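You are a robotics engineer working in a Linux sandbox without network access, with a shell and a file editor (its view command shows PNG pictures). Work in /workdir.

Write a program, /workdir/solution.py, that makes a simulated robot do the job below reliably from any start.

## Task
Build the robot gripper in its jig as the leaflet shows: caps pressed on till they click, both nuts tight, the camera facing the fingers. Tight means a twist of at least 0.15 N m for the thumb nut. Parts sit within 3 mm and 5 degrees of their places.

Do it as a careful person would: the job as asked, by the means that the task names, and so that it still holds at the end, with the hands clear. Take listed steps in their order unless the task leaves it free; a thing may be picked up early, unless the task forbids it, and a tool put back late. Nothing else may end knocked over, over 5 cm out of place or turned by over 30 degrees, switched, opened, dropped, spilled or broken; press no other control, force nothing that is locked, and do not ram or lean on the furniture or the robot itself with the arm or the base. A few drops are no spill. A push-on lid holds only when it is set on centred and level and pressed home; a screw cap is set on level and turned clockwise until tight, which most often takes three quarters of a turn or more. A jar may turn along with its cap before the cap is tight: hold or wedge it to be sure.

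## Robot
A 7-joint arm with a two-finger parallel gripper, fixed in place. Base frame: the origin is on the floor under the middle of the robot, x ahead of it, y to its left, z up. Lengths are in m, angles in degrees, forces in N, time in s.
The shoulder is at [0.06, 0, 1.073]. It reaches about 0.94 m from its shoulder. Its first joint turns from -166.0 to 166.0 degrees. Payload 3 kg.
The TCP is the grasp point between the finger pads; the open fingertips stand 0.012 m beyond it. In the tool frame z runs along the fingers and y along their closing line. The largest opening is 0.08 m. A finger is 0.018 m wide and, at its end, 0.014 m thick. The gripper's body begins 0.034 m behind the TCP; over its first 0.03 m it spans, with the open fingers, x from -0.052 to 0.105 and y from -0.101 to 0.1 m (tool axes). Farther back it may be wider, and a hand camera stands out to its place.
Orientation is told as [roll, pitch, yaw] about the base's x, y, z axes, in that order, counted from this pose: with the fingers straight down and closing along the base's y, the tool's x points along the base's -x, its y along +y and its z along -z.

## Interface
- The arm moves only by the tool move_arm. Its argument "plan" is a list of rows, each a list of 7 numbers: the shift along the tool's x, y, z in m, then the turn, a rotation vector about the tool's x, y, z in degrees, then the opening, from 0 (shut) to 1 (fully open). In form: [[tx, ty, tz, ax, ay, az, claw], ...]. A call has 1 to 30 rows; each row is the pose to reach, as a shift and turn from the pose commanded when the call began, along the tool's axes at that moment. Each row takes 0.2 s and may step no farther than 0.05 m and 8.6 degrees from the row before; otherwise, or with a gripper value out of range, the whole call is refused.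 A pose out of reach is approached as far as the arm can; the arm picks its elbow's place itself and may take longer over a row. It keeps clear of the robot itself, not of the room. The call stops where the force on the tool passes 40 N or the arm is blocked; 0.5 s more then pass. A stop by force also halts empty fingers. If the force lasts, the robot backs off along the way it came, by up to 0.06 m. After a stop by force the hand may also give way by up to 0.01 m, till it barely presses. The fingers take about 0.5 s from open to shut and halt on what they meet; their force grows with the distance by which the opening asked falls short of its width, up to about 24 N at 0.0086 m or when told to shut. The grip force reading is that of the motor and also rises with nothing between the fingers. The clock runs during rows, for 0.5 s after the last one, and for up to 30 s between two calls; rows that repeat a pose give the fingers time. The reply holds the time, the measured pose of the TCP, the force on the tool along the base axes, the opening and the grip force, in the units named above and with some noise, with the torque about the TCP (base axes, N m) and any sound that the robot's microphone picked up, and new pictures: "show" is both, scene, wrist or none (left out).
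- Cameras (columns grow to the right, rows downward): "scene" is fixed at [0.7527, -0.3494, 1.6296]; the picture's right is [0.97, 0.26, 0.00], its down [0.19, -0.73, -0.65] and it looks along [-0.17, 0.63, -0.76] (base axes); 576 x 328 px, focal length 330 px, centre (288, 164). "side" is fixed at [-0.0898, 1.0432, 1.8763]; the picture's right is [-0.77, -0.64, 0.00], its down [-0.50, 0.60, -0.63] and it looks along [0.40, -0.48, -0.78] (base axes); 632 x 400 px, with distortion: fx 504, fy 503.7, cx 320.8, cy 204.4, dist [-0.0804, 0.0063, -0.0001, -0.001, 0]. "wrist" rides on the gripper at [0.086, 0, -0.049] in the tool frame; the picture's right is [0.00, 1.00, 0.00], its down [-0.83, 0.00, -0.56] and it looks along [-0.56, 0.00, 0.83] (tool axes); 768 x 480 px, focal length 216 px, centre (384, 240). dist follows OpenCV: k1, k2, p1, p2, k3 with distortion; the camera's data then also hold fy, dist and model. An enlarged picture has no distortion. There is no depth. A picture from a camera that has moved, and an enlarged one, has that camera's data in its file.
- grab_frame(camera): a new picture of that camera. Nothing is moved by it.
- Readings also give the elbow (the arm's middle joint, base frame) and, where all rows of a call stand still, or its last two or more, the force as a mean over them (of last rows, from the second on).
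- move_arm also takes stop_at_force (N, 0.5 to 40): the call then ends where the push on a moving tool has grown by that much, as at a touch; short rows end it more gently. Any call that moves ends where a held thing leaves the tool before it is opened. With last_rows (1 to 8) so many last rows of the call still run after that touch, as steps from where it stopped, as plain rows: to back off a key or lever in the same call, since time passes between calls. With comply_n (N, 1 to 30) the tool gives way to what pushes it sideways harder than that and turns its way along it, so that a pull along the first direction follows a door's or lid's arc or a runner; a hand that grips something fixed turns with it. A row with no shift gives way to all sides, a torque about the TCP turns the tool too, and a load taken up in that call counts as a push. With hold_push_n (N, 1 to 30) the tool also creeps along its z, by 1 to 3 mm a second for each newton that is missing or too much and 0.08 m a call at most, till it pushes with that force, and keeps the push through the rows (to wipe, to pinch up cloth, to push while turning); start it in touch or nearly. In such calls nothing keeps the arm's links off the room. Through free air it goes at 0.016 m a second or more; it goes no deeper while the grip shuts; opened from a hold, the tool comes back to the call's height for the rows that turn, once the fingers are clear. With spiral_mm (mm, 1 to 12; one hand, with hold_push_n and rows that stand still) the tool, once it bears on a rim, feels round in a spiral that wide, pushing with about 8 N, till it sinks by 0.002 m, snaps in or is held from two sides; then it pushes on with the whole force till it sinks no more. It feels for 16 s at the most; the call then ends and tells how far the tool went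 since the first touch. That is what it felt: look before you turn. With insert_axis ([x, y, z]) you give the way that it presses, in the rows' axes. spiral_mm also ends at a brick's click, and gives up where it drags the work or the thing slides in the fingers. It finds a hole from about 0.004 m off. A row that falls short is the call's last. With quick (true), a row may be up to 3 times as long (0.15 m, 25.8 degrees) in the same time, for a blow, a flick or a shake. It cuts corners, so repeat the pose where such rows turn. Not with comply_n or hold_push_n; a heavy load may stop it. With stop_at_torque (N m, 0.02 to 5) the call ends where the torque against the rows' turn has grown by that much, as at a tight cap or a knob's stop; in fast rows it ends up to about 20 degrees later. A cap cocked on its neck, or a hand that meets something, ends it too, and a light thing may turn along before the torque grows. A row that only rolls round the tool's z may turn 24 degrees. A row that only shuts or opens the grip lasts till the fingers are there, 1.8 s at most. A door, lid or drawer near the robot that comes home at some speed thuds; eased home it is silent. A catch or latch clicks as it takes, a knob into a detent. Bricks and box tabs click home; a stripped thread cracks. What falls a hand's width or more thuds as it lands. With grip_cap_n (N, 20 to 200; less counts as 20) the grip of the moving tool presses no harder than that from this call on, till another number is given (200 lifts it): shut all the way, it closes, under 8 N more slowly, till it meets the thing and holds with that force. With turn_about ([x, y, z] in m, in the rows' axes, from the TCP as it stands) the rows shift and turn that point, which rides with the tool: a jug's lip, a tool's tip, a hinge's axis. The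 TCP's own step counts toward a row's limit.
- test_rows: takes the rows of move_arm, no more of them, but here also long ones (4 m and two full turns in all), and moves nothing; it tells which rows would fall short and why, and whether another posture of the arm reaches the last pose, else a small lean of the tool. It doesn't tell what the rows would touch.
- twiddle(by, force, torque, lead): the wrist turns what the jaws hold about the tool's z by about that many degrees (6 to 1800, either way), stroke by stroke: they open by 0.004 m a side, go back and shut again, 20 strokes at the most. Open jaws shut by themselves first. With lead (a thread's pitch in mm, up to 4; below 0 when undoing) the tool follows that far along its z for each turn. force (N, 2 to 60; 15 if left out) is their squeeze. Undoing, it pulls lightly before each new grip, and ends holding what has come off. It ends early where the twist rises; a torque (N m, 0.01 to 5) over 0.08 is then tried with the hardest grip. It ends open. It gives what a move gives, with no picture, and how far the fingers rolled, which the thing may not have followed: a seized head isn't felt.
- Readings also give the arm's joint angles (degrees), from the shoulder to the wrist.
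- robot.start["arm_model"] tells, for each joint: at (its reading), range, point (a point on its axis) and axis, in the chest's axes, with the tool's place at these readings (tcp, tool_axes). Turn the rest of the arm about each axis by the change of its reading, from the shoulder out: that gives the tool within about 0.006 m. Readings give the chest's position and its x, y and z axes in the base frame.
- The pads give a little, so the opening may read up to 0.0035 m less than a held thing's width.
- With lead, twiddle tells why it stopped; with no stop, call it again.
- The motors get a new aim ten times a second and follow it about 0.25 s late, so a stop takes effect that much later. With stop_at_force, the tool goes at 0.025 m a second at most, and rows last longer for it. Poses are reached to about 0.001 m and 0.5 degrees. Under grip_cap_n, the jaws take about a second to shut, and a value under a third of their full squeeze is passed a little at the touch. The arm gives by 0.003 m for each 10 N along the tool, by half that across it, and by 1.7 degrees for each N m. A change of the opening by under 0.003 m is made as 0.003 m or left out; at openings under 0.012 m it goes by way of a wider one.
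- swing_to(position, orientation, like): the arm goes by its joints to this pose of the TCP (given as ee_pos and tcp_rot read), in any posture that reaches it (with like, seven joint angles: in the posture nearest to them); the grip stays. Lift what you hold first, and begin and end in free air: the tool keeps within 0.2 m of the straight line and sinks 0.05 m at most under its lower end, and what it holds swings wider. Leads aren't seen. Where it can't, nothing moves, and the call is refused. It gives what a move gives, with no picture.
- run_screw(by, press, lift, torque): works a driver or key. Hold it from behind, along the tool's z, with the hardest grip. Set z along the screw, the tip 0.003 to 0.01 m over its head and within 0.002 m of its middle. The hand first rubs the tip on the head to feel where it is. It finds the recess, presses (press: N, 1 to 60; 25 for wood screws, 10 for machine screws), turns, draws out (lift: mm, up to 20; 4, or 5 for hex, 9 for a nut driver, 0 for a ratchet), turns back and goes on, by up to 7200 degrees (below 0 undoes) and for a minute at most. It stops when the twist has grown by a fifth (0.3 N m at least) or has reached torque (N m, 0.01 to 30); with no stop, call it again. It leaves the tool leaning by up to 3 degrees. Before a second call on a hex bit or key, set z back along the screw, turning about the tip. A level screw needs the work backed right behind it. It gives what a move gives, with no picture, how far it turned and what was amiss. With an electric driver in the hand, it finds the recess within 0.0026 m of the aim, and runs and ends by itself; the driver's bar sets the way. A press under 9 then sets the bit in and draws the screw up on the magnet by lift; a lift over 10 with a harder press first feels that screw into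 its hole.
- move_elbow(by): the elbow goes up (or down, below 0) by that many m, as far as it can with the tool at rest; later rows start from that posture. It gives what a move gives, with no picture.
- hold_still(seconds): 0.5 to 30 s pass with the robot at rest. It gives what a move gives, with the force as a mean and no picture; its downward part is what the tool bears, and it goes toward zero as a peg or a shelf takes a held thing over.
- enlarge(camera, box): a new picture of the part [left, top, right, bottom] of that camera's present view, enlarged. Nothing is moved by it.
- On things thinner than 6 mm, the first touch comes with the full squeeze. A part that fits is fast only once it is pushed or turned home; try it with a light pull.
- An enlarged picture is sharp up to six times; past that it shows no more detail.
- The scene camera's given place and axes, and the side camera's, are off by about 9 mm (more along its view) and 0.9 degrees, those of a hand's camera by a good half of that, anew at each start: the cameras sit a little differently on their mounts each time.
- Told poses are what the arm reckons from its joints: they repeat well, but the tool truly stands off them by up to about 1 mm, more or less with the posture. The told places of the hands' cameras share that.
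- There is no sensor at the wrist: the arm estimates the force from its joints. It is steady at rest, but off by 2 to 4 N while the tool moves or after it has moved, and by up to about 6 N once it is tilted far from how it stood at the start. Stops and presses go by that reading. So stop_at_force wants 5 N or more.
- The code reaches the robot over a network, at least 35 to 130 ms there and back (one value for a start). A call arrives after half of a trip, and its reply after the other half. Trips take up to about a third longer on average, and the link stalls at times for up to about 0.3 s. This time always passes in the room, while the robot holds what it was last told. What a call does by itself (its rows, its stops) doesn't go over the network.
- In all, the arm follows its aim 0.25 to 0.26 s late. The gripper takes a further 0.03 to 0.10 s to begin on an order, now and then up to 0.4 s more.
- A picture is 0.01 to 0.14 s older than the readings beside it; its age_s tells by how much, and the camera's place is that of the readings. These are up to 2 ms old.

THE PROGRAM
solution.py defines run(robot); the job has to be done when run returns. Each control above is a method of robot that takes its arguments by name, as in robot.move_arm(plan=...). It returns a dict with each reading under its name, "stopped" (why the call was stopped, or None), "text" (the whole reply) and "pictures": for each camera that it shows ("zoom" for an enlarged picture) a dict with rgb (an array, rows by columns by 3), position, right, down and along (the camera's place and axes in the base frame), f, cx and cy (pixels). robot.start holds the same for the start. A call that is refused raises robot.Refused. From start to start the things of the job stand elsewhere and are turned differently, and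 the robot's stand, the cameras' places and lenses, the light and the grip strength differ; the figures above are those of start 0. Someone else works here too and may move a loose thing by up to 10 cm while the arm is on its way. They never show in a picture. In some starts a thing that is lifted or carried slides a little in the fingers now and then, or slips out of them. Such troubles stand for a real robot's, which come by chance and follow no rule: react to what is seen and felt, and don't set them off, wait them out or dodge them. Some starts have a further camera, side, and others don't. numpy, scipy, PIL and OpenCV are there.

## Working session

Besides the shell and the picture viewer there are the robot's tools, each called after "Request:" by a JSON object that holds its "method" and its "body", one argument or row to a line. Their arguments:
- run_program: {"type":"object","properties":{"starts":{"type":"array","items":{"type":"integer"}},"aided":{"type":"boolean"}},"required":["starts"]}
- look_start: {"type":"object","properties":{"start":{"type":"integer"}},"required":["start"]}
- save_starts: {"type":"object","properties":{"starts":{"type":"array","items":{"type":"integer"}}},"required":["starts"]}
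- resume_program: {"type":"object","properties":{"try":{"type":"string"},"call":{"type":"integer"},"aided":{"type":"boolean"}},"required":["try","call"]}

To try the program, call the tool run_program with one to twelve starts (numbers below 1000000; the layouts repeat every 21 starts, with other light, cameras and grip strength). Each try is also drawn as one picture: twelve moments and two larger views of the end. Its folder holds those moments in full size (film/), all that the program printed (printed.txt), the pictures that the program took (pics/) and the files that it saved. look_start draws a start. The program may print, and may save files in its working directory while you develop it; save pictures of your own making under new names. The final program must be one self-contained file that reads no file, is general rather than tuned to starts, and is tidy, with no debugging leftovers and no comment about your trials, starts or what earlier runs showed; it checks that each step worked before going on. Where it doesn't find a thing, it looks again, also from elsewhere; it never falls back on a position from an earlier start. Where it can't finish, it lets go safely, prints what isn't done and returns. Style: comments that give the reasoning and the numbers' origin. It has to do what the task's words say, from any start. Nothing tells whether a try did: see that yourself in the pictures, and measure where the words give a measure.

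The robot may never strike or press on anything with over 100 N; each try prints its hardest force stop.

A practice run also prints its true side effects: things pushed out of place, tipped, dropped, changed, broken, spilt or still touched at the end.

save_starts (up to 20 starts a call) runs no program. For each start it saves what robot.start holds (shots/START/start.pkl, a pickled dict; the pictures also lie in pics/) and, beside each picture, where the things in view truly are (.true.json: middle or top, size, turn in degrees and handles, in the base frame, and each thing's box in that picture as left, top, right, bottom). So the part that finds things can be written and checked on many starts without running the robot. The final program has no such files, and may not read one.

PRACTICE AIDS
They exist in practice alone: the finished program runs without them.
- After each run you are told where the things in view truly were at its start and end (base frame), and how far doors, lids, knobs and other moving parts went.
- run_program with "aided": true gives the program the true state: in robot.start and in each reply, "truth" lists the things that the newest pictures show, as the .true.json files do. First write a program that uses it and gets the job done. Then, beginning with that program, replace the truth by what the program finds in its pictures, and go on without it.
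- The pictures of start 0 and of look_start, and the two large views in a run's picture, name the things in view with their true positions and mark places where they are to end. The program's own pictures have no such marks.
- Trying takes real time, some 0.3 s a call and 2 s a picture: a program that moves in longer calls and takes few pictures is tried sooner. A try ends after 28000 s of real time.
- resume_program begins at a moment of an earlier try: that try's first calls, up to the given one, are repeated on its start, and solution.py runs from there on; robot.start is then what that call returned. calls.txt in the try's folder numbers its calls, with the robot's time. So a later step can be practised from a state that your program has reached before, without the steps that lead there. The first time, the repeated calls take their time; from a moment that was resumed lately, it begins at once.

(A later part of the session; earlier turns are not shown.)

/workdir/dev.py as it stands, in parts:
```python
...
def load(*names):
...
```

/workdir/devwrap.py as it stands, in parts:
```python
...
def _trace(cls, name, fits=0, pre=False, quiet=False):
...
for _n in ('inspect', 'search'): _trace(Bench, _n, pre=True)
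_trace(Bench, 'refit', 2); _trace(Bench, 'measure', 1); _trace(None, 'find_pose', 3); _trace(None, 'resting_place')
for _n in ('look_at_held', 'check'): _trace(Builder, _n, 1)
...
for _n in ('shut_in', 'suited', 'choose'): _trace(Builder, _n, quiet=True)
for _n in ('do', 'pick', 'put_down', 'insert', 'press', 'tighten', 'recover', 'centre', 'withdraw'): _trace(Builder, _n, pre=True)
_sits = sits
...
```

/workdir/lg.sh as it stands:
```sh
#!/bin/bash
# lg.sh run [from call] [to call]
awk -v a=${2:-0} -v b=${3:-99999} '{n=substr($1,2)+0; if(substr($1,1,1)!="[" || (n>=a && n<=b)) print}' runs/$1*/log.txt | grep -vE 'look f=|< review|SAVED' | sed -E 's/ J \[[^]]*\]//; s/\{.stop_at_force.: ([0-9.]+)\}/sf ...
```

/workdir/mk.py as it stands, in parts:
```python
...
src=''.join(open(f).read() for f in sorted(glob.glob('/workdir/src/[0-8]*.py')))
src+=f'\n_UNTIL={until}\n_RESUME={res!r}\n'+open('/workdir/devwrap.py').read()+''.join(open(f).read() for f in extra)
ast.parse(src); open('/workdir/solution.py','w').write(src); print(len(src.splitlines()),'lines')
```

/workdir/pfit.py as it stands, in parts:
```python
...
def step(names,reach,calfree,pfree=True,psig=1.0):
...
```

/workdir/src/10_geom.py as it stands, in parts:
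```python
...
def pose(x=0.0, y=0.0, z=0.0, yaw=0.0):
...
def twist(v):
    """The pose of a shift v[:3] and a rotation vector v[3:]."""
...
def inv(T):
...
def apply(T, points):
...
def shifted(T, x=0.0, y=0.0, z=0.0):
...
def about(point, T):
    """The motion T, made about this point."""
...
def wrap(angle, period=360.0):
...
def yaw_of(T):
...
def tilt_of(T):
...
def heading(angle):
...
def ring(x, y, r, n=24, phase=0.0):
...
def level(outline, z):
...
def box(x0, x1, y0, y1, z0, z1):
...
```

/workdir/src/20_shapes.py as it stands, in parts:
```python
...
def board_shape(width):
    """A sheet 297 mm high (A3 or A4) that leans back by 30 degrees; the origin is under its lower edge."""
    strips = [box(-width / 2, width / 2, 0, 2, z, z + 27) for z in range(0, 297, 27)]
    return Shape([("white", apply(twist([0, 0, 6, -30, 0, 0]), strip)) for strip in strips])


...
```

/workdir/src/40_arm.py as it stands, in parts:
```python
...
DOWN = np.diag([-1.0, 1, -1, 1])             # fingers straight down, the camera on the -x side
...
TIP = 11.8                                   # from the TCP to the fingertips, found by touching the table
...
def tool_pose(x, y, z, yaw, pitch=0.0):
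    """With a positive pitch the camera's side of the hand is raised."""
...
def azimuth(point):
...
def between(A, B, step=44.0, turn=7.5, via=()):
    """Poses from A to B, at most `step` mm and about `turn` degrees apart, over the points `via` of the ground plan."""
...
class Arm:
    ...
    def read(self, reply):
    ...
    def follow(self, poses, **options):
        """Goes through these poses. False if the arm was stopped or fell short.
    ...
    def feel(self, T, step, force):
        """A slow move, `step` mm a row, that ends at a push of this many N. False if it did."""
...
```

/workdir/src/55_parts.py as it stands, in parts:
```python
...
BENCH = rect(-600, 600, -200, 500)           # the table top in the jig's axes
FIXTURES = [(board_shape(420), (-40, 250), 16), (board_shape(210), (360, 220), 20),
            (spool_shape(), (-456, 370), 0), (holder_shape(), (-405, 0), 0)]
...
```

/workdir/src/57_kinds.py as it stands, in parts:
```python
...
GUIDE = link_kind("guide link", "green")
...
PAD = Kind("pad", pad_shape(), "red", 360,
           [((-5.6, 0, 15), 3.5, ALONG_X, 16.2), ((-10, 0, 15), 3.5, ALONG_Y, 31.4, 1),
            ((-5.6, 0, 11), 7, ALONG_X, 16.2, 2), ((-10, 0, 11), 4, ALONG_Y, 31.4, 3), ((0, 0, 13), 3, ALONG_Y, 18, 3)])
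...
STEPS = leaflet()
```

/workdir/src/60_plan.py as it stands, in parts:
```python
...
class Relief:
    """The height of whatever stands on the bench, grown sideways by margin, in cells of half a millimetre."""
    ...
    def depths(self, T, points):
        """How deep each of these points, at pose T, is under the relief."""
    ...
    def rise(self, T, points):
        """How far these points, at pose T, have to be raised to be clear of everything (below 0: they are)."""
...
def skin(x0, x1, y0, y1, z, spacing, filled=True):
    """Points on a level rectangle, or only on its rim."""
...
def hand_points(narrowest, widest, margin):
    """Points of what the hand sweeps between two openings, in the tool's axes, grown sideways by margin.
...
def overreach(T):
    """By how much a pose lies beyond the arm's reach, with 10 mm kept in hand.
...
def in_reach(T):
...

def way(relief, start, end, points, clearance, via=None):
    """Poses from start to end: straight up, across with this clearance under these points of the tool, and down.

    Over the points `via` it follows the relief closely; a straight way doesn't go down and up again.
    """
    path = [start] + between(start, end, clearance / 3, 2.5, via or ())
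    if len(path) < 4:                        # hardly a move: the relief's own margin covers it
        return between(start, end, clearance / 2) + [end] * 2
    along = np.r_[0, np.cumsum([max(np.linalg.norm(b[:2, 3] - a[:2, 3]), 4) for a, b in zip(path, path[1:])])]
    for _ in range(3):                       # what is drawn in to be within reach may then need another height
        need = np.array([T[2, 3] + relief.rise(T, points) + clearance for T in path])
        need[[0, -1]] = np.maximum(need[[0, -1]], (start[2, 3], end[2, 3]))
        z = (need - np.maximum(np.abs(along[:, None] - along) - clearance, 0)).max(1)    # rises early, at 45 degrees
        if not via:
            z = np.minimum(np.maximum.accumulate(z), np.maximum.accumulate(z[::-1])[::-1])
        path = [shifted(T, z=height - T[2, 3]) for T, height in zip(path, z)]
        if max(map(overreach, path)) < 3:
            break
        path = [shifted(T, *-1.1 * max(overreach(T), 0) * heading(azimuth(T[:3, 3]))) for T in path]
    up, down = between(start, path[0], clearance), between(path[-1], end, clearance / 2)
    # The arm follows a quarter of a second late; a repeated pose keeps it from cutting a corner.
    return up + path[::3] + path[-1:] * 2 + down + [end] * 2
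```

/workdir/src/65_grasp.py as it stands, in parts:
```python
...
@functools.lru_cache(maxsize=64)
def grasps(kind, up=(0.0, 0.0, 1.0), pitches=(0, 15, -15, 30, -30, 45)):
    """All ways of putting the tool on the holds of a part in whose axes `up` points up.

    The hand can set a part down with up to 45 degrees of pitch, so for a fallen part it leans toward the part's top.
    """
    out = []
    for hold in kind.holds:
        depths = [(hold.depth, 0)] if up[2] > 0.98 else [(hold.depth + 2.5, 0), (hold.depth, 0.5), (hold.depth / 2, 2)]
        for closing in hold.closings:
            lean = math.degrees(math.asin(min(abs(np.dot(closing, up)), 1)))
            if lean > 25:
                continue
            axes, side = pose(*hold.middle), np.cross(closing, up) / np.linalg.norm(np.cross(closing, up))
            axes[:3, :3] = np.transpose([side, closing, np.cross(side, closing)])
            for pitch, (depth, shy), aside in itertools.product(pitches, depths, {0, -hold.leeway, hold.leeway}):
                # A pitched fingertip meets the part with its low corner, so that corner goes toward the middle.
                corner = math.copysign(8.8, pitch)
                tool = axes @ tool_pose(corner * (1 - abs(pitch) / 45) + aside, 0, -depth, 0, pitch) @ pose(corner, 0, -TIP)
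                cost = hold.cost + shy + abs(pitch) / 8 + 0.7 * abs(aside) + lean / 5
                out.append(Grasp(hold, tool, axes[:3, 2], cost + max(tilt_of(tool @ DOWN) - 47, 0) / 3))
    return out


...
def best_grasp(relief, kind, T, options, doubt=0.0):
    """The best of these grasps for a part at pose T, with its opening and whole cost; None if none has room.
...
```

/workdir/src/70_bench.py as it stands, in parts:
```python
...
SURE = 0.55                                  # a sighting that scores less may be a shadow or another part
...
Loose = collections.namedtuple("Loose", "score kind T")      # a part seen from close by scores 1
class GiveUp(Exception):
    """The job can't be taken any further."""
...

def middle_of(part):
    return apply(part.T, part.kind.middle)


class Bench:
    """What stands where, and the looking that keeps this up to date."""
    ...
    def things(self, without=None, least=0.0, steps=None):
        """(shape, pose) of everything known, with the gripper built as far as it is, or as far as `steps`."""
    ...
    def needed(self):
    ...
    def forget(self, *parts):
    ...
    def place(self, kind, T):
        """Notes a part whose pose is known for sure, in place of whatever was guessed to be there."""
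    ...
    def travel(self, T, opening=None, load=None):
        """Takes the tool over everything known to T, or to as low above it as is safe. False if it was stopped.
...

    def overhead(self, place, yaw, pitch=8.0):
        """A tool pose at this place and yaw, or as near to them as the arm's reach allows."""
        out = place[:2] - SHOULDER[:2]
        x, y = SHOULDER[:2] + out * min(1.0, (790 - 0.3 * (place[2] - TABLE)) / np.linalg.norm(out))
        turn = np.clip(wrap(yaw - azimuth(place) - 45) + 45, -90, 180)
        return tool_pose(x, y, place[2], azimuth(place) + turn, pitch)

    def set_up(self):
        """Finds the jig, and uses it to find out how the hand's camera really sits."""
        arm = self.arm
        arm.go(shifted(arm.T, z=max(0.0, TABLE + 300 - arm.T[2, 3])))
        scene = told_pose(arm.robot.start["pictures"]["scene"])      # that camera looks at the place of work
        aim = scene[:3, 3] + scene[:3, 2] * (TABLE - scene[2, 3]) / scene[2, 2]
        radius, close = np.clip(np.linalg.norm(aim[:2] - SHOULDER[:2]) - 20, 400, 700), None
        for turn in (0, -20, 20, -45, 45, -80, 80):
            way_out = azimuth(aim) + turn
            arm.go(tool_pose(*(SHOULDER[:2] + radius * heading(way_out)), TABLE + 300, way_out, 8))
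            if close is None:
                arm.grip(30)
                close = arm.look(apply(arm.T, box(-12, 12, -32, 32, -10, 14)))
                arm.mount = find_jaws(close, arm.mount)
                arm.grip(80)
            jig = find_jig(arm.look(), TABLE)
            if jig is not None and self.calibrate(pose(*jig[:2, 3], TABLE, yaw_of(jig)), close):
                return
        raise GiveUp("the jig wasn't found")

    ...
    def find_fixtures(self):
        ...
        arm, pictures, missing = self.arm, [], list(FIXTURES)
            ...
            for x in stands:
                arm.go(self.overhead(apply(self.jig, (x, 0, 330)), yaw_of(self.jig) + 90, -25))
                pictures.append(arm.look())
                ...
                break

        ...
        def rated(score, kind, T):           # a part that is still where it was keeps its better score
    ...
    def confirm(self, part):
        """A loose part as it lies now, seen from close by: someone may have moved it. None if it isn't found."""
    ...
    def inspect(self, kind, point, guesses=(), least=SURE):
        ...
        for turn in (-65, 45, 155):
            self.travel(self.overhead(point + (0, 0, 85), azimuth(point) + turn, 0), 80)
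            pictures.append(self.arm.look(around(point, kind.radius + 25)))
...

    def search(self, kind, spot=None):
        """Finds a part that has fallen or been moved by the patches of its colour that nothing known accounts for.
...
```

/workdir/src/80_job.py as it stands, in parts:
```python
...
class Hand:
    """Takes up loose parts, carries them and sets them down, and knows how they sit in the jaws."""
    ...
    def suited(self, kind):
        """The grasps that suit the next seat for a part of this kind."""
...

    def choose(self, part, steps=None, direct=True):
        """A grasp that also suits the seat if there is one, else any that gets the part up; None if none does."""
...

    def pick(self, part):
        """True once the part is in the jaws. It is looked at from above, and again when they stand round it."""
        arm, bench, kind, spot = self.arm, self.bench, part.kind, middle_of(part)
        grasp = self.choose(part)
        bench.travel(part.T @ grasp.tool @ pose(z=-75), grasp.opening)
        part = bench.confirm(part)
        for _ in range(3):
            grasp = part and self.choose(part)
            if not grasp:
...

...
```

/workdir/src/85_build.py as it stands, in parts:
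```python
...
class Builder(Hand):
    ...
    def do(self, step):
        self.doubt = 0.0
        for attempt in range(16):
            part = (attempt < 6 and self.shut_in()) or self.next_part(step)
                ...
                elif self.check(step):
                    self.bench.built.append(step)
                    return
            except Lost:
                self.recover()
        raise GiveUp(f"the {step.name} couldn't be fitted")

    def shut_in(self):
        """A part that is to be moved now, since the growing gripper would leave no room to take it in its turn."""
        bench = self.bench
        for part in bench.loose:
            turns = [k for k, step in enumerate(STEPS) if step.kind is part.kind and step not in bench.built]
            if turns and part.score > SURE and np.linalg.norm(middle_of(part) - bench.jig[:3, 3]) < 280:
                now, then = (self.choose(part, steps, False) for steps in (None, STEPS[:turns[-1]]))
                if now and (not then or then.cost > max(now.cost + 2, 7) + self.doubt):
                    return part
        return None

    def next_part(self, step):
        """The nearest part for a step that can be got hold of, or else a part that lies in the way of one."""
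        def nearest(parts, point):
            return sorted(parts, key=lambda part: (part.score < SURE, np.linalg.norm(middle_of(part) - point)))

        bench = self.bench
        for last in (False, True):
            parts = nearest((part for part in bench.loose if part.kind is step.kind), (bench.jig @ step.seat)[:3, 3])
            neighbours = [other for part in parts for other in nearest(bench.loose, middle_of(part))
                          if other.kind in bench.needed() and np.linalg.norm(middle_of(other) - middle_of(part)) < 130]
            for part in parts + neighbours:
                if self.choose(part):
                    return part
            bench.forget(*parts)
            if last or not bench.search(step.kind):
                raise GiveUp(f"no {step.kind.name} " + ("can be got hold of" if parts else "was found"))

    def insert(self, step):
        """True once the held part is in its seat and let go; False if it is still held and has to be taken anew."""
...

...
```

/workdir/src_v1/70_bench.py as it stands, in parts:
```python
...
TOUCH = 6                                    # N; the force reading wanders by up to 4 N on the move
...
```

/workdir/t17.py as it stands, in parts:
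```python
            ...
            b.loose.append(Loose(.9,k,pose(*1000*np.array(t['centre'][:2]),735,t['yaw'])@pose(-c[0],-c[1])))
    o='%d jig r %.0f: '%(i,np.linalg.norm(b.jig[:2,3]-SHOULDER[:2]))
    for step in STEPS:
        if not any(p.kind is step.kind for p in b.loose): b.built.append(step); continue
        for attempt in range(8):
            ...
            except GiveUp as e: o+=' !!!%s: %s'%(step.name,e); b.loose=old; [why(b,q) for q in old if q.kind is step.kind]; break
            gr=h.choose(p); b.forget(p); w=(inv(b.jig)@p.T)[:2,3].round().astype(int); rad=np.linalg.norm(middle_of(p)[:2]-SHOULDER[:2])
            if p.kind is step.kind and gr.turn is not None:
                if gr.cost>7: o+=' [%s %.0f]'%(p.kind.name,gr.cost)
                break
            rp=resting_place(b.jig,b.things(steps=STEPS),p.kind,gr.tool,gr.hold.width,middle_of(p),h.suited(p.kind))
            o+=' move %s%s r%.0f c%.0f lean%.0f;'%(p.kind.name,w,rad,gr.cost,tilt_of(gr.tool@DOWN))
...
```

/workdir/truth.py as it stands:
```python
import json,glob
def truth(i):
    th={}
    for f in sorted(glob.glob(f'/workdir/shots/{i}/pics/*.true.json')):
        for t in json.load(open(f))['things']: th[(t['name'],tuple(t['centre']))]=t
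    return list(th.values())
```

Request:
{"method": "resume_program", "body": {
  "try": "028_start5",
  "call": 32
}}

```text
start 5: the program ran to its end; ended at 242 s after 58 calls; force stops 1, the hardest at 40 N; side effects: none; picture: runs/029_start5/film.png
truly, at the start (base frame, m): gripper frame middle [0.366, 0.465, 0.764], turned -47.0 degrees; servo middle [0.411, 0.3, 0.76], turned -169.0 degrees; pinion middle [0.322, 0.327, 0.744], turned -22.0 degrees; gear link middle [0.253, 0.532, 0.748], turned 171.0 degrees; guide link middle [0.57, 0.545, 0.748], turned 176.0 degrees; finger middle [0.485, 0.616, 0.743], turned -150.0 degrees; finger pad middle [0.795, 0.152, 0.745], turned -170.0 degrees; gear link middle [0.803, 0.231, 0.748], turned -58.0 degrees; guide link middle [0.802, -0.059, 0.748], turned -59.0 degrees; finger middle [0.654, 0.302, 0.743], turned -69.0 degrees; finger pad middle [0.71, 0.133, 0.745], turned -159.0 degrees; cover middle [0.933, 0.082, 0.745], turned -132.0 degrees; wrist camera middle [0.401, 0.674, 0.753], turned 60.0 degrees; pin cap middle [0.787, 0.091, 0.741], turned 45.0 degrees; pin cap middle [0.582, 0.099, 0.741], turned 123.0 degrees; pin cap middle [0.782, 0.02, 0.741], turned 60.0 degrees
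truly, at the end (base frame, m): gripper frame middle [0.366, 0.465, 0.764], turned -47.0 degrees; servo middle [0.411, 0.3, 0.76], turned -169.0 degrees; pinion middle [0.322, 0.327, 0.744], turned -22.0 degrees; gear link middle [0.253, 0.532, 0.748], turned 171.0 degrees; guide link middle [0.545, 0.549, 0.748], turned 173.0 degrees; finger middle [0.485, 0.616, 0.743], turned -150.0 degrees; finger pad middle [0.795, 0.152, 0.745], turned -170.0 degrees; gear link middle [0.803, 0.231, 0.748], turned -58.0 degrees; guide link middle [0.802, -0.059, 0.748], turned -59.0 degrees; finger middle [0.654, 0.302, 0.743], turned -69.0 degrees; finger pad middle [0.71, 0.094, 0.745], turned -159.0 degrees; cover middle [0.979, 0.013, 0.745], turned -131.0 degrees; wrist camera middle [0.372, 0.675, 0.753], turned 60.0 degrees; pin cap middle [0.787, 0.091, 0.741], turned 45.0 degrees; pin cap middle [0.56, 0.099, 0.741], turned 123.0 degrees; pin cap middle [0.782, 0.02, 0.741], turned 60.0 degrees
Not done: frame, servo, pinion, right gear link, left gear link, right guide link, left guide link, right finger, left finger, cap of the right gear link, cap of the right guide link, cap of the left gear link, cap of the left guide link, right pad, left pad, cover, right nut, left nut, camera
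built 0 calls 90 real 196 s cpu 13
```

```bash
cd /workdir && W=200 ./lg.sh 029 30 | grep -avE 'fit sup|inspect|TEXT|w(79|80)' | cut -c1-190 | head -70
```

```text
[32 39] loose blue gear link 0.69 [-320. -67.3 0. -143.7 0. ]; camera 0.80 [-329.9 126.5 0. 104.4 0. ]; pinion 0.75 [-143.3 -175.7 0. 112.4 0. ]; frame 0.74 [-208.4 -28.3 0. -1.7 0. ]; servo
[32 39] DRAG cover [460.8 82.8 0. -87. 0. ] (np.float64(16.204644669072184), np.float64(-19.879835051139192), 5.9) 35 [-69.7 -6.51] True
[33 42] mv 22 t67 [875.4 78.8 875.5] [-11.6 25.2 158. ] F [ 0.9 -1. -0.6] w0.0 g25 
[34 46] mv 11 t70 [905. 82.7 767.8] [ 0. 34.9 -174.4] F [ 0.1 2.6 -1. ] w0.0 g24 
[35 49] mv 18 sf6 t74 [905. 82. 750.8] [ 0. 34.9 -174.4] F [0.4 1.3 0.6] w0.0 g24 
[36 52] mv 19 {'hold_push_n': 5} t78 [860.4 76.6 749.5] [ -0.1 36.9 -174.5] F [19. 1.4 25.9] w0.0 g24 
[37 54] mv 9 t81 [851.3 77.4 758.4] [ -0.1 34.9 -174.5] F [ 2.5 0.8 -0.4] w0.0 g24 
[44 73] < find_pose cover -> (0.32, [ 403. 9.2 123.3 -140.9 139.8])
[44 73] DRAG pad [ 266.9 -43.2 0. -114.6 0. ] (-7, 0, 20) 0 [ 0. -40.] True
[45 78] mv 22 t110 [713.1 132.5 807.5] [-0.1 0. 11.2] F [0.8 1.5 0. ] w0.0 g24 
[46 80] mv 6 t111 [713.1 131.8 779.8] [-0.1 0. 11.8] F [0.4 0.6 0.7] w0.0 g25 
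[47 82] mv 18 sf6 t116 [714.1 132. 767.1] [-0.1 -0.1 11.3] F [-1.4 0.7 5.1] w0.0 g24 
[48 87] mv 12 {'hold_push_n': 5} t118 [713.9 93. 767. ] [-0.1 -0.2 11.3] F [-0.6 2.7 6.6] w0.0 g24 
[49 89] mv 9 t121 [713.2 92.5 794.1] [-0.1 0. 11.3] F [1.8 0.4 0.8] w0.0 g25 
[55 103] < find_pose pad -> (0.86, [ 293.6 -70.8 0.4 -114.1 0.3])
[55 103] MOVED pad [ -0.66 -38.32 0.41] asked [ 0. -40.] turn 0.49662718959316976 tilt 0.33438667142614537
[55 103] DRAG guide link [-101.2 172. 0. -138.9 0. ] (25, 0, 9.75) 0 [-40. 0.] True
[56 107] mv 22 t143 [574.6 544.5 804.9] [ 0. -0.1 46.6] F [ 1.4 -0.3 0.8] w0.0 g24 
[57 108] mv 3 t145 [573.6 544.1 785.5] [ 0. -0.1 46.6] F [ 1.7 -1.3 -1.9] w0.0 g23 
[58 111] mv 22 sf6 t150 [574.4 544.2 763.7] [ 0. -0.1 46.6] F [-1.1 -0.6 0.1] w0.0 g24 
[59 112] mv 11 sf6 t152 [574.6 544.3 757. ] [ 0. -0.1 46.6] F [ 2.3 -0.1 0. ] w0.0 g24 STOP stopped in row 11: force 
[60 115] mv 12 {'hold_push_n': 5} t155 [544.7 546.2 756.9] [ 0.2 0.3 49.2] F [-0.5 0.4 0.1] w0.0 g0 STOP stopped in row 11: the force on the tool passed its limit at 40 N (the readings are f
[61 117] mv 9 t157 [545. 546.5 786.6] [ 0.2 0.2 49. ] F [-0.8 2. 0.1] w0.0 g0 {'stops so far': '1, the hardest at 40 N'}
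[67 131] < find_pose guide link -> (0.96, [-121.7 156.2 -0.5 -141.6 0.1])
[67 131] MOVED guide link [-25.75 3.34 -0.48] asked [-40. 0.] turn -2.7303676645929045 tilt 0.12595432790094419
[67 131] DRAG cap [ 202.4 -153.5 0. 45.1 0. ] (0, 0, 11.9) 0 [-30. 0.] True
[68 135] mv 22 t179 [572.2 200.5 804. ] [ 0.1 -0.1 57.1] F [ 0. -0.9 -0.4] w0.0 g24 {'stops so far': '1, the hardest at 40 N'}
[69 137] mv 12 t182 [582.8 98.2 771. ] [ 0. 0. 10.8] F [1.2 0.5 0.9] w0.0 g24 {'stops so far': '1, the hardest at 40 N'}
[70 141] mv 17 sf6 t186 [583.2 97.8 759. ] [ 0. 0. 10.8] F [-1.5 1.7 0.8] w0.0 g24 STOP stopped in row 16: force {'stops so far': '1, the hardest at 40 N'}
[71 143] mv 9 {'hold_push_n': 5} t188 [553.1 97.5 758.8] [ 0. -0.1 10.7] F [1. 0. 6.5] w0.0 g24 {'stops so far': '1, the hardest at 40 N'}
[72 145] mv 9 t190 [553.1 97.4 786.3] [ 0. 0. 10.8] F [ 1.7 -0.3 -0.3] w0.0 g24 {'stops so far': '1, the hardest at 40 N'}
[78 160] < find_pose cap -> (1.00, [ 186.2 -168.8 -0. -160.1 0.1])
[78 160] MOVED cap [-22.21 0.66 -0.03] asked [-30. 0.] turn 154.79719528245926 tilt 0.1276588978379285
[78 160] DRAG camera [-329.9 126.5 0. 104.4 0. ] (0, 0, 36.1) 0 [-30. 0.] True
[79 165] mv 22 t211 [405.5 672.8 809.4] [-0.3 -0.1 63.1] F [ 0.2 0.8 -0.6] w0.0 g16 {'stops so far': '1, the hardest at 40 N'}
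[80 166] mv 3 t212 [405.7 672.1 795.4] [ 0.1 0.2 62.6] F [-0.5 -0.1 -1.6] w0.0 g16 {'stops so far': '1, the hardest at 40 N'}
[81 169] mv 17 sf6 t217 [405.3 673. 782.9] [ 0.1 0.2 62.6] F [ 0.3 -2.2 0.4] w0.0 g16 STOP stopped in row 17: force {'stops so far': '1, the hardest at 40 N'}
[82 173] mv 9 {'hold_push_n': 5} t219 [377.5 674. 782.7] [ 0. -0.1 62.7] F [1.2 1.2 6.5] w0.0 g16 {'stops so far': '1, the hardest at 40 N'}
[83 175] mv 9 t222 [375.1 673. 809. ] [ 0.1 0.2 62.6] F [ 0.1 -1.7 -0.8] w0.0 g16 {'stops so far': '1, the hardest at 40 N'}
[89 192] < find_pose camera -> (0.99, [-351.8 106. -0.9 104.7 0.4])
[89 192] MOVED camera [-29.94 1. -0.89] asked [-30. 0.] turn 0.2753057818442812 tilt 0.3888811040080853
[89 192] > withdraw
[90 196] < withdraw -> None
```

```bash
cd /workdir && python - <<'EOF'
s=open('src/60_plan.py').read()
s=s.replace('''def way(relief, start''','''def drawn_in(T):
    """The pose T, moved toward the shoulder if it is out of reach."""
    for _ in range(3):
        T = shifted(T, *-max(overreach(T), 0) * heading(azimuth(T[:3, 3])))
    return T


def way(relief, start''')
s=s.replace("path = [shifted(T, *-1.1 * max(overreach(T), 0) * heading(azimuth(T[:3, 3]))) for T in path]","path = [drawn_in(T) for T in path]")
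open('src/60_plan.py','w').write(s)

s=open('src/65_grasp.py').read()
s=s.rstrip('\n')+'''


def drag_plan(jig, things, kind, T):
    """(tool pose, shift) for drawing a part, with the shut fingertips on its top, to where it can be grasped; or None.

    The pads hold better on a part than the part does on the table, so it follows them wherever they press on it.
    """
    relief, wide, own = Relief(jig, things), Relief(jig, things, 3), Relief(jig, [(kind.shape, T)])
    tips, hand = skin(-5.8, 5.8, -10.9, 10.9, TIP, 2), hand_points(0, 0, 0.0)
    middle, tools, plans = apply(T, kind.middle), [], []
    for offset in np.concatenate([[(0, 0)]] + [ring(0, 0, radius, 8) for radius in (14, 28, 42, 56)]):
        spot = (*(middle[:2] + offset), jig[2, 3])
        if own.depths(np.eye(4), level(ring(*spot[:2], 4, 6), spot[2])).min() < 3:       # not well over the part
            continue
        for yaw, pitch in itertools.product(range(0, 360, 15), (0, 15, 30, 45)):
            tool = tool_pose(*spot, yaw, pitch) @ pose(5.8 * bool(pitch), 0, -TIP)
            tool = shifted(tool, z=own.rise(tool, tips))
            if in_reach(tool) and own.rise(tool, hand) < 4 and wide.rise(tool, hand) < -2.5:
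                tools.append((pitch / 15 + np.linalg.norm(offset) / 14, tool))
    tools.sort(key=lambda rated: rated[0])
    options = grasps(kind, tuple(T[2, :3].round(2)))
    for length in (40, 70, 100, 140):
        for shift in ring(0, 0, length, 16):
            stages, end = np.linspace(0, shift, length // 10 + 1)[1:], shifted(T, *shift)
            if (apply(inv(jig) @ end, kind.shape.corners)[:, 1].min() < BENCH[0, 1] + 30
                    or any(wide.rise(shifted(T, *stage), kind.body) > 1.5 for stage in stages)):
                continue
            cost, tool = next(((cost, tool) for cost, tool in tools if in_reach(shifted(tool, *shift))
                               and all(wide.rise(shifted(tool, *stage), hand) < -2.5 for stage in stages)), (0, None))
            grasp = tool is not None and best_grasp(relief, kind, end, options)
            if grasp:
                plans.append((cost + grasp.cost + length / 30, tool, shift))
        if plans and min(plan[0] for plan in plans) < 7:
            break
    return min(plans, key=lambda plan: plan[0])[1:] if plans else None


'''
open('src/65_grasp.py','w').write(s)

s=open('src/70_bench.py').read()
a=s.index('    def overhead(self'); b=s.index('    def set_up(self)')
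s=s[:a]+s[b:]
s=s.replace('''def middle_of(part):''','''def overhead(place, yaw, pitch=8.0, lean=0.0):
    """A tool pose at this place and yaw, or as near as the arm's reach allows; it may lean outward by up to `lean`."""
    out = azimuth(place)
    T = tool_pose(*place, out + np.clip(wrap(yaw - out - 45) + 45, -90, 180), pitch)
    turn = np.clip(overreach(T) / 3, 0, lean) * heading(out - 90)        # each degree gains about 3 mm
    return drawn_in(about(place, twist([0, 0, 0, *turn, 0])) @ T)


def middle_of(part):''')
s=s.replace("self.overhead(point + (0, 0, 85), azimuth(point) + turn, 0)","overhead(point + (0, 0, 85), azimuth(point) + turn, 0, 20)").replace("self.overhead(","overhead(")
open('src/70_bench.py','w').write(s)

s=open('src/80_job.py').read()
a=s.index('    def choose(self'); b=s.index('    def pick(self')
s=s[:a]+'''    def choose(self, part, things=None):
        """A grasp that also suits the seat if there is one, else any that gets the part up; None if none does."""
        relief, kind = Relief(self.bench.jig, things or self.bench.things(part)), part.kind
        options = self.suited(kind) if not things and tilt_of(part.T) < 25 else []
        return (best_grasp(relief, kind, part.T, options, self.doubt)
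                or best_grasp(relief, kind, part.T, grasps(kind, tuple(part.T[2, :3].round(2))), self.doubt))

    def first_for(self, part):
        """The part to lay hands on in order to get at this one: itself, or one in the way. None if nothing helps."""
        bench = self.bench
        if self.choose(part):
            return part
        grasp, in_the_way = self.choose(part, bench.things(least=np.inf)), []
        if grasp:
            hand = hand_points(grasp.hold.width, grasp.opening, 2.5)
            in_the_way = [other for other in bench.loose if other is not part
                          and Relief(bench.jig, [(other.kind.shape, other.T)]).rise(part.T @ grasp.tool, hand) > 0]
        return (next((other for other in in_the_way if self.choose(other)), None)
                or next((other for other in [part] + in_the_way
                         if drag_plan(bench.jig, bench.things(other), other.kind, other.T)), None))

    def drag(self, part):
        """Draws a part that is too far off or too hemmed in to be grasped along the table, with a push of some 5 N."""
        arm, bench, kind, spot = self.arm, self.bench, part.kind, middle_of(part)
        tool, shift = drag_plan(bench.jig, bench.things(part), kind, part.T)
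        bench.travel(shifted(tool, z=60), 50)
        seen = bench.confirm(part)
        if seen and np.linalg.norm(middle_of(seen) - spot) < 5 and bench.travel(shifted(tool, z=10), 0):
            tool = shifted(tool, *(middle_of(seen) - spot)[:2])
            arm.feel(shifted(tool, z=6), 2, TOUCH)
            arm.feel(shifted(tool, z=-3), 1, TOUCH)
            start = shifted(arm.T, z=-1.5 if arm.stopped else 0)
            arm.follow([start] + between(start, shifted(start, *shift), 4), stop_at_force=15)
            spot = spot + (arm.T - start)[:3, 3]
            arm.feel(shifted(arm.T, z=15), 3, 15)
            bench.forget(seen)
        elif seen:
            return
        bench.search(kind, spot)

'''+s[b:]
s=s.replace('''        grasp = self.choose(part)
        bench.travel(part.T''','''        grasp = self.choose(part)
        if not grasp:
            self.drag(part)
            return False
        bench.travel(part.T''')
open('src/80_job.py','w').write(s)

s=open('src/85_build.py').read()
a=s.index('    def shut_in(self'); b=s.index('    def insert(self')
s=s[:a]+'''    def shut_in(self):
        """A part that is to be moved now, since the growing gripper would leave no room to take it in its turn."""
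        bench = self.bench
        for part in bench.loose:
            if part.score > SURE and np.linalg.norm(middle_of(part) - bench.jig[:3, 3]) < 280:
                before = STEPS[:max(k for k, step in enumerate(STEPS) if step.kind is part.kind)]
                now, then = (self.choose(part, bench.things(least=np.inf, steps=steps)) for steps in (None, before))
                if not then or now and then.cost > max(now.cost + 2, 7) + self.doubt:
                    first = self.first_for(part)
                    if first:
                        return first
        return None

    def next_part(self, step):
        """The nearest part for a step that can be got at, or else a part that lies in the way of one."""
        bench, seat = self.bench, (self.bench.jig @ step.seat)[:3, 3]
        for last in (False, True):
            parts = sorted((part for part in bench.loose if part.kind is step.kind),
                           key=lambda part: (part.score < SURE, np.linalg.norm(middle_of(part) - seat)))
            first = next(filter(self.choose, parts), None) or next(filter(None, map(self.first_for, parts)), None)
            if first:
                return first
            bench.forget(*parts)
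            if last or not bench.search(step.kind):
                raise GiveUp(f"no {step.kind.name} " + ("can be got hold of" if parts else "was found"))

'''+s[b:]
s=s.replace('''                    self.bench.built.append(step)
                    return
''','''                    bench.built.append(step)
                    bench.forget(*(other for other in bench.loose if other.kind not in bench.needed()))
                    return
''').replace('''        self.doubt = 0.0
        for attempt''','''        bench, self.doubt = self.bench, 0.0
        for attempt''')
open('src/85_build.py','w').write(s)

s=open('t17.py').read()
s=s.replace("""            gr=h.choose(p); b.forget(p);""","""            gr=h.choose(p)
            if not gr:
                t0=time.time(); tool,shift=drag_plan(b.jig,b.things(p),p.kind,p.T); o+=' DRAG %s%s by %s lean %.0f %.0fs;'%(p.kind.name,(inv(b.jig)@p.T)[:2,3].round(),(b.jig[:2,:2].T@shift).round(),tilt_of(tool@DOWN),time.time()-t0)
                b.forget(p); b.place(p.kind,shifted(p.T,*shift)); continue
            b.forget(p);""")
s=s.replace("    o='%d jig r","""    ss=sorted(glob.glob(f'runs/02[6-9]_start{i}/s*.pkl')+glob.glob(f'runs/0[3-9]*_start{i}/s032.pkl'))
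    if ss:
        st=pickle.load(open(ss[0],'rb')); K={s.kind.name:s.kind for s in STEPS}
        b.jig=st['jig']; b.fixtures=[(FIXTURES[k][0],T) for k,T in st['fixtures']]; b.loose=[Loose(s,K[n],T) for s,n,T in st['loose']]
    o='%d jig r""")
open('t17.py','w').write(s)
s=open('devwrap.py').read()
s=s.replace("'centre', 'withdraw')","'centre', 'withdraw', 'drag')").replace("_trace(None, 'resting_place')","_trace(None, 'resting_place'); _trace(None, 'drag_plan')")
open('devwrap.py','w').write(s)
EOF
(python t17.py 0 > /tmp/a0 2>&1 & python t17.py 1 > /tmp/a1 2>&1; wait); cat /tmp/a0 /tmp/a1
```

```text
0 jig r 600:  move pad[117 195] r820 c2 lean15; move pinion[-260  197] r806 c2 lean15; move cap[187 180] r822 c3 lean15; move cap[329 166] r869 c8 lean45; move nut[487  68] r881 c9 lean45;
2 jig r 593:  move cap[361 151] r826 c2 lean15; [pad 9]
4 jig r 545:  move cap[94 18] r562 c7 lean30; move pad[208 200] r748 c3 lean15; move nut[107  64] r609 c2 lean15;
6 jig r 593:  move guide link[ 72 180] r757 c1 lean0; move cap[185 198] r800 c2 lean15; move camera[-117  188] r797 c3 lean15;
WHY guide link [ 71.   164.72] -172.81542785610898 700.0127000663109
    (680, 14, 15, 10, 5.4, False, 4.0)
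    (630, 14, 0, 20, 8.0, False, 0.0)
    (632, 14, 0, 20, 8.0, False, 2.1)
    (627, 14, 0, 20, 8.0, False, 2.1)
    (630, 14, 0, 30, 8.0, False, 0.0)
    (632, 14, 0, 30, 8.0, False, 2.1)
    (627, 14, 0, 30, 8.0, False, 2.1)
    (683, 14, 15, 10, 9.4, False, 1.9)
Traceback (most recent call last):
  File "/workdir/t17.py", line 33, in <module>
    try: p=(attempt<6 and h.shut_in()) or h.next_part(step)
                          ~~~~~~~~~^^
  File "src", line 1788, in shut_in
  File "src", line 1599, in first_for
  File "src", line 1592, in choose
  File "src", line 1583, in suited
StopIteration
WHY pad [ 24.69 181.32] 43.79320835784897 767.2446047445508
    (693, 16.2, 0, 41, 24.1, False, 2.1)
    (695, 18, 0, 132, 26.1, True, 3.0)
    (697, 18, 0, 132, 26.1, True, 5.1)
    (695, 18, 0, -48, 26.6, True, 3.0)
    (697, 18, 0, -48, 26.6, True, 5.1)
    (691, 16.2, 0, 41, 30.0, False, 0.0)
    (689, 16.2, 0, 41, 30.0, False, 2.1)
    (694, 16.2, 0, 41, 31.6, False, 4.1)
Traceback (most recent call last):
  File "/workdir/t17.py", line 33, in <module>
    try: p=(attempt<6 and h.shut_in()) or h.next_part(step)
                          ~~~~~~~~~^^
  File "src", line 1788, in shut_in
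  File "src", line 1599, in first_for
  File "src", line 1592, in choose
  File "src", line 1583, in suited
StopIteration
```

```bash
cd /workdir && sed -i "s/        b.built.append(step)$/        b.built.append(step); b.forget(*(q for q in b.loose if q.kind not in b.needed()))/" t17.py && cat > t19.py <<'EOF'
from dev import *
import cv2
g=load('00','10','20','30','40','50','55','57','60','65','70','80','85'); globals().update({k:v for k,v in g.items() if not k.startswith('__')})
K={s.kind.name:s.kind for s in STEPS}; ims=[]
for run,kind,xy in (('027_start8',GUIDE,(71,165)),('026_start1',PAD,(25,181))):
    st=pickle.load(open(sorted(glob.glob(f'runs/{run}/s*.pkl'))[0],'rb'))
    h=Hand.__new__(Builder); h.bench=Bench(None); b=h.bench; h._suited={}; h.doubt=0
    b.jig=st['jig']; b.fixtures=[(FIXTURES[k][0],T) for k,T in st['fixtures']]; b.loose=[Loose(s,K[n],T) for s,n,T in st['loose']]
    p=min(b.loose,key=lambda p:np.linalg.norm((inv(b.jig)@p.T)[:2,3]-xy))
    print([np.r_[(inv(b.jig)@T)[:2,3],yaw_of(inv(b.jig)@T)] for _,T in b.fixtures])
    for steps in ([],STEPS[:6],STEPS[:14]):
        gr=h.choose(p,b.things(least=np.inf,steps=steps)); d=drag_plan(b.jig,b.things(least=np.inf,steps=steps),p.kind,p.T)
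        print(run,len(steps),gr and gr.cost,d and (b.jig[:2,:2].T@d[1]))
    r=Relief(b.jig,b.things(),0); im=np.clip(255-2.5*np.maximum(r.heights,0),0,255).astype(np.uint8)
    ims.append(im[600:1300,1000:1800][::-1])
cv2.imwrite('v/a.png',np.concatenate(ims,1))
EOF
python t19.py
```

```text
[array([-72.91, 216.92,  -4.7 ]), array([302.42, 211.59,  -1.17]), array([-459.24,  368.97,   -0.  ]), array([-406.13,   -0.69,   -0.  ])]
027_start8 0 None None
027_start8 6 None None
027_start8 14 None None
[array([-47.34, 254.06,   9.97]), array([377.69, 264.72,  14.17]), array([-457.37,  368.51,   -0.  ]), array([-405.38,   -0.2 ,   -0.  ])]
026_start1 0 None None
026_start1 6 None None
026_start1 14 None None
```

View /workdir/v/a.png

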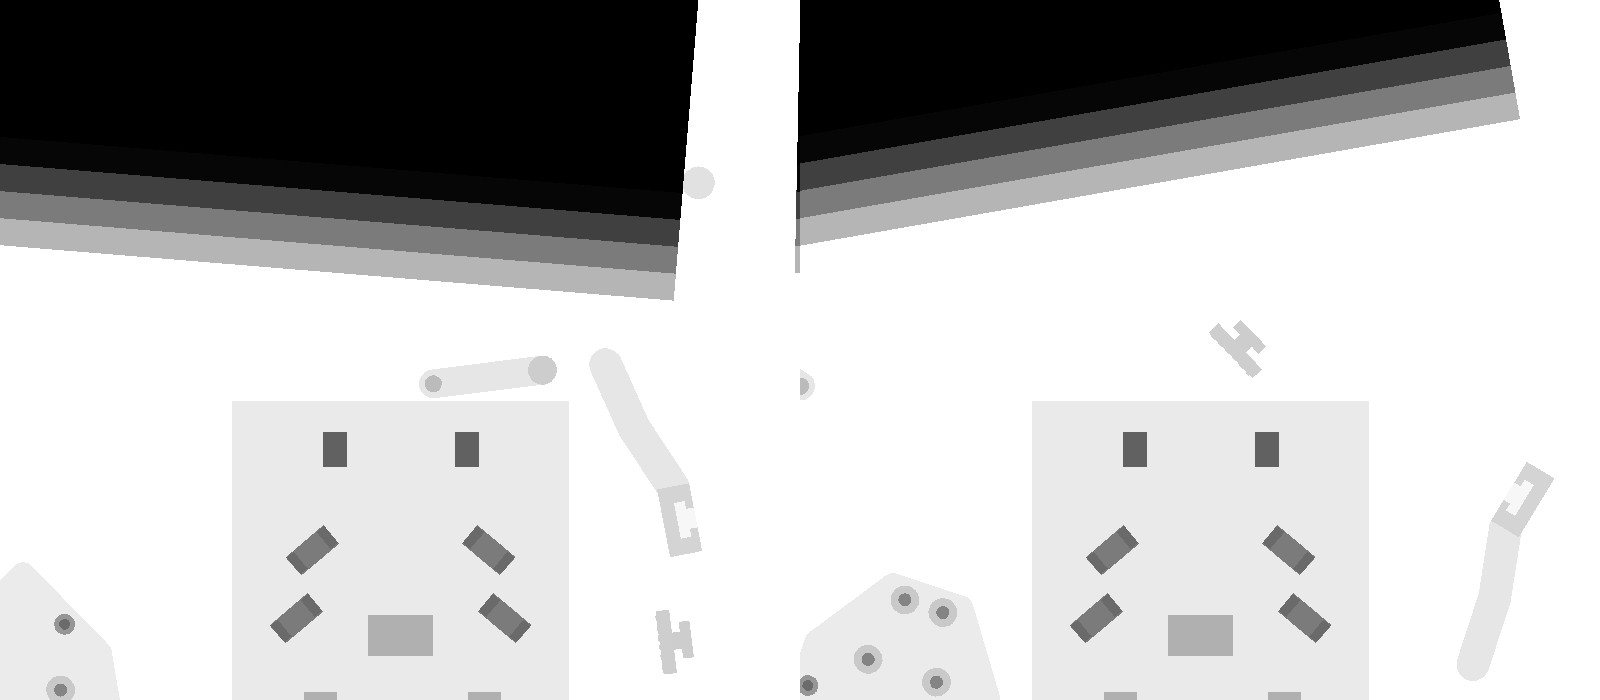

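```bash
cd /workdir && python - <<'EOF'
s=open('src/20_shapes.py').read()
s=s.replace("""    strips = [box(-width / 2, width / 2, 0, 2, z, z + 27) for z in range(0, 297, 27)]
""","""    cuts = [*range(0, 162, 9), *range(162, 298, 27)]     # a relief takes each strip to be as high as its top
    strips = [box(-width / 2, width / 2, 0, 2, low, high) for low, high in zip(cuts, cuts[1:])]
""")
open('src/20_shapes.py','w').write(s)
s=open('src/65_grasp.py').read()
s=s.replace("pitches=(0, 15, -15, 30, -30, 45)","pitches=(0, 8, 15, -15, 30, -30, 45)")
a=s.index("    tips, hand = skin("); b=s.index("    tools.sort(")
s=s[:a]+'''    middle, hand, spots, tools, plans = apply(T, kind.middle), hand_points(0, 0, 0.0), [], [], []
    grid = level(np.mgrid[-70:71:2, -70:71:2].reshape(2, -1).T + middle[:2], jig[2, 3])
    tops = own.depths(np.eye(4), grid[:, None] + level(ring(0, 0, 2.5, 6), 0))
    costs = np.linalg.norm((grid - middle)[:, :2], axis=1) / 14 - tops[:, 0] / 20        # central and high is best
    for k in sorted(np.flatnonzero((tops.min(1) > 3) & (np.ptp(tops, axis=1) < 1)), key=costs.item):
        if all(np.linalg.norm(grid[k] - spot) > 13 for spot in spots):
            spots.append(grid[k])
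            for yaw, pitch in itertools.product(range(0, 360, 15), (0, 15, 30, 45)):
                tool = tool_pose(*(grid[k] + (0, 0, tops[k, 0])), yaw, pitch) @ pose(5.8 * bool(pitch), 0, -TIP)
                if in_reach(tool) and own.rise(tool, hand) < 4 and wide.rise(tool, hand) < -1.5:
                    tools.append((costs[k] + pitch / 15, tool))
'''+s[b:]
s=s.replace("hand) < -2.5 for stage","hand) < -1.5 for stage")
open('src/65_grasp.py','w').write(s)
EOF
python t19.py; (python t17.py 0 > /tmp/a0 2>&1 & python t17.py 1 > /tmp/a1 2>&1; wait); cat /tmp/a0 /tmp/a1
```

```text
[array([-72.91, 216.92,  -4.7 ]), array([302.42, 211.59,  -1.17]), array([-459.24,  368.97,   -0.  ]), array([-406.13,   -0.69,   -0.  ])]
027_start8 0 1.1320450572696221 [-36.98  15.24]
027_start8 6 5.506782382880169 [36.93 15.38]
027_start8 14 None None
[array([-47.34, 254.06,   9.97]), array([377.69, 264.72,  14.17]), array([-457.37,  368.51,   -0.  ]), array([-405.38,   -0.2 ,   -0.  ])]
026_start1 0 None [40.    0.07]
026_start1 6 None [40.    0.07]
026_start1 14 None None
0 jig r 600:  move pad[117 195] r820 c2 lean15; move pinion[-260  197] r806 c2 lean8; move cap[187 180] r822 c3 lean15; move cap[329 166] r869 c8 lean45; move nut[487  68] r881 c9 lean45;
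2 jig r 593:  move cap[361 151] r826 c2 lean15; [pad 9]
4 jig r 545:  move cap[94 18] r562 c7 lean30; move nut[107  64] r609 c2 lean15;
6 jig r 593:  move cap[185 198] r800 c2 lean15; move camera[-117  188] r797 c2 lean8;
8 jig r 533:  move guide link[ 71 165] r700 c2 lean8; move cap[  14 -122] r416 c2 lean15; move cap[385 121] r801 c2 lean8;
10 jig r 595:  move blue gear link[-355   97] r802 c2 lean8; move guide link[329 155] r779 c1 lean0;
WHY cap [-17.35 184.89] 79.04554183892668 827.5518110668359
    (707, 16, 15, 188, 40.1, False, 4.0)
    (708, 16, 15, 148, 41.1, False, 4.0)
    (707, 16, 15, 158, 41.1, False, 1.9)
    (704, 16, 15, 158, 41.1, False, 4.0)
    (705, 16, 15, 168, 41.1, False, 1.9)
    (702, 16, 15, 168, 41.1, False, 4.0)
    (708, 16, 15, 168, 41.1, False, 4.0)
    (704, 16, 15, 178, 41.1, False, 1.9)
WHY cap [-17.35 184.89] 79.04554183892668 827.5518110668359
    (707, 16, 15, 188, 40.1, False, 4.0)
    (708, 16, 15, 148, 41.1, False, 4.0)
    (707, 16, 15, 158, 41.1, False, 1.9)
    (704, 16, 15, 158, 41.1, False, 4.0)
    (705, 16, 15, 168, 41.1, False, 1.9)
    (702, 16, 15, 168, 41.1, False, 4.0)
    (708, 16, 15, 168, 41.1, False, 4.0)
    (704, 16, 15, 178, 41.1, False, 1.9)
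12 jig r 642:  move blue finger[-207  136] r812 c5 lean15; move orange finger[ 99 100] r783 c1 lean0; !!!cap of the left gear link: no cap can be got hold of !!!cap of the left guide link: no cap can be got hold of move camera[-303  110] r812 c3 lean8;
14 jig r 544: 
16 jig r 547:  move cap[455 158] r805 c2 lean15;
18 jig r 545:  move guide link[-446  186] r858 c7 lean45; move orange finger[-58 217] r739 c5 lean8;
1 jig r 595:  DRAG pad[ 25. 181.] by [40.  0.] lean 0 0s; move pad[ 65 181] r766 c3 lean8; [guide link 8] move guide link[-246  187] r814 c5 lean15; move blue finger[-402   68] r825 c6 lean30;
3 jig r 592:  move blue finger[-531  105] r842 c5 lean15; move cover[505  97] r842 c8 lean45;
5 jig r 601:  move servo[ -61 -132] r463 c0 lean0; move guide link[-101  172] r748 c0 lean0; DRAG cover[461.  83.] by [-49. -50.] lean 30 0s; move cover[411  33] r818 c2 lean15;
7 jig r 554:  move pad[  6 154] r714 c3 lean15;
9 jig r 484:  move cap[336 159] r803 c2 lean15; move cap[488 -41] r794 c2 lean8; move pad[431  83] r828 c3 lean15; move camera[-286  240] r689 c4 lean30;
11 jig r 591:  move blue gear link[-346  151] r819 c3 lean15; move orange finger[486  13] r808 c3 lean15; move pad[307 167] r810 c3 lean15;
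13 jig r 593:  move pinion[-344  143] r835 c4 lean15; move guide link[-45 195] r806 c6 lean15; move blue finger[-431   50] r834 c5 lean15;
15 jig r 586:  move guide link[ -19 -124] r468 c2 lean15; move pad[343 173] r821 c3 lean15;
17 jig r 549:  move guide link[-97 197] r730 c0 lean0;
19 jig r 538: 
```

```bash
cd /workdir && python mk.py
```

```text
2064 lines
```

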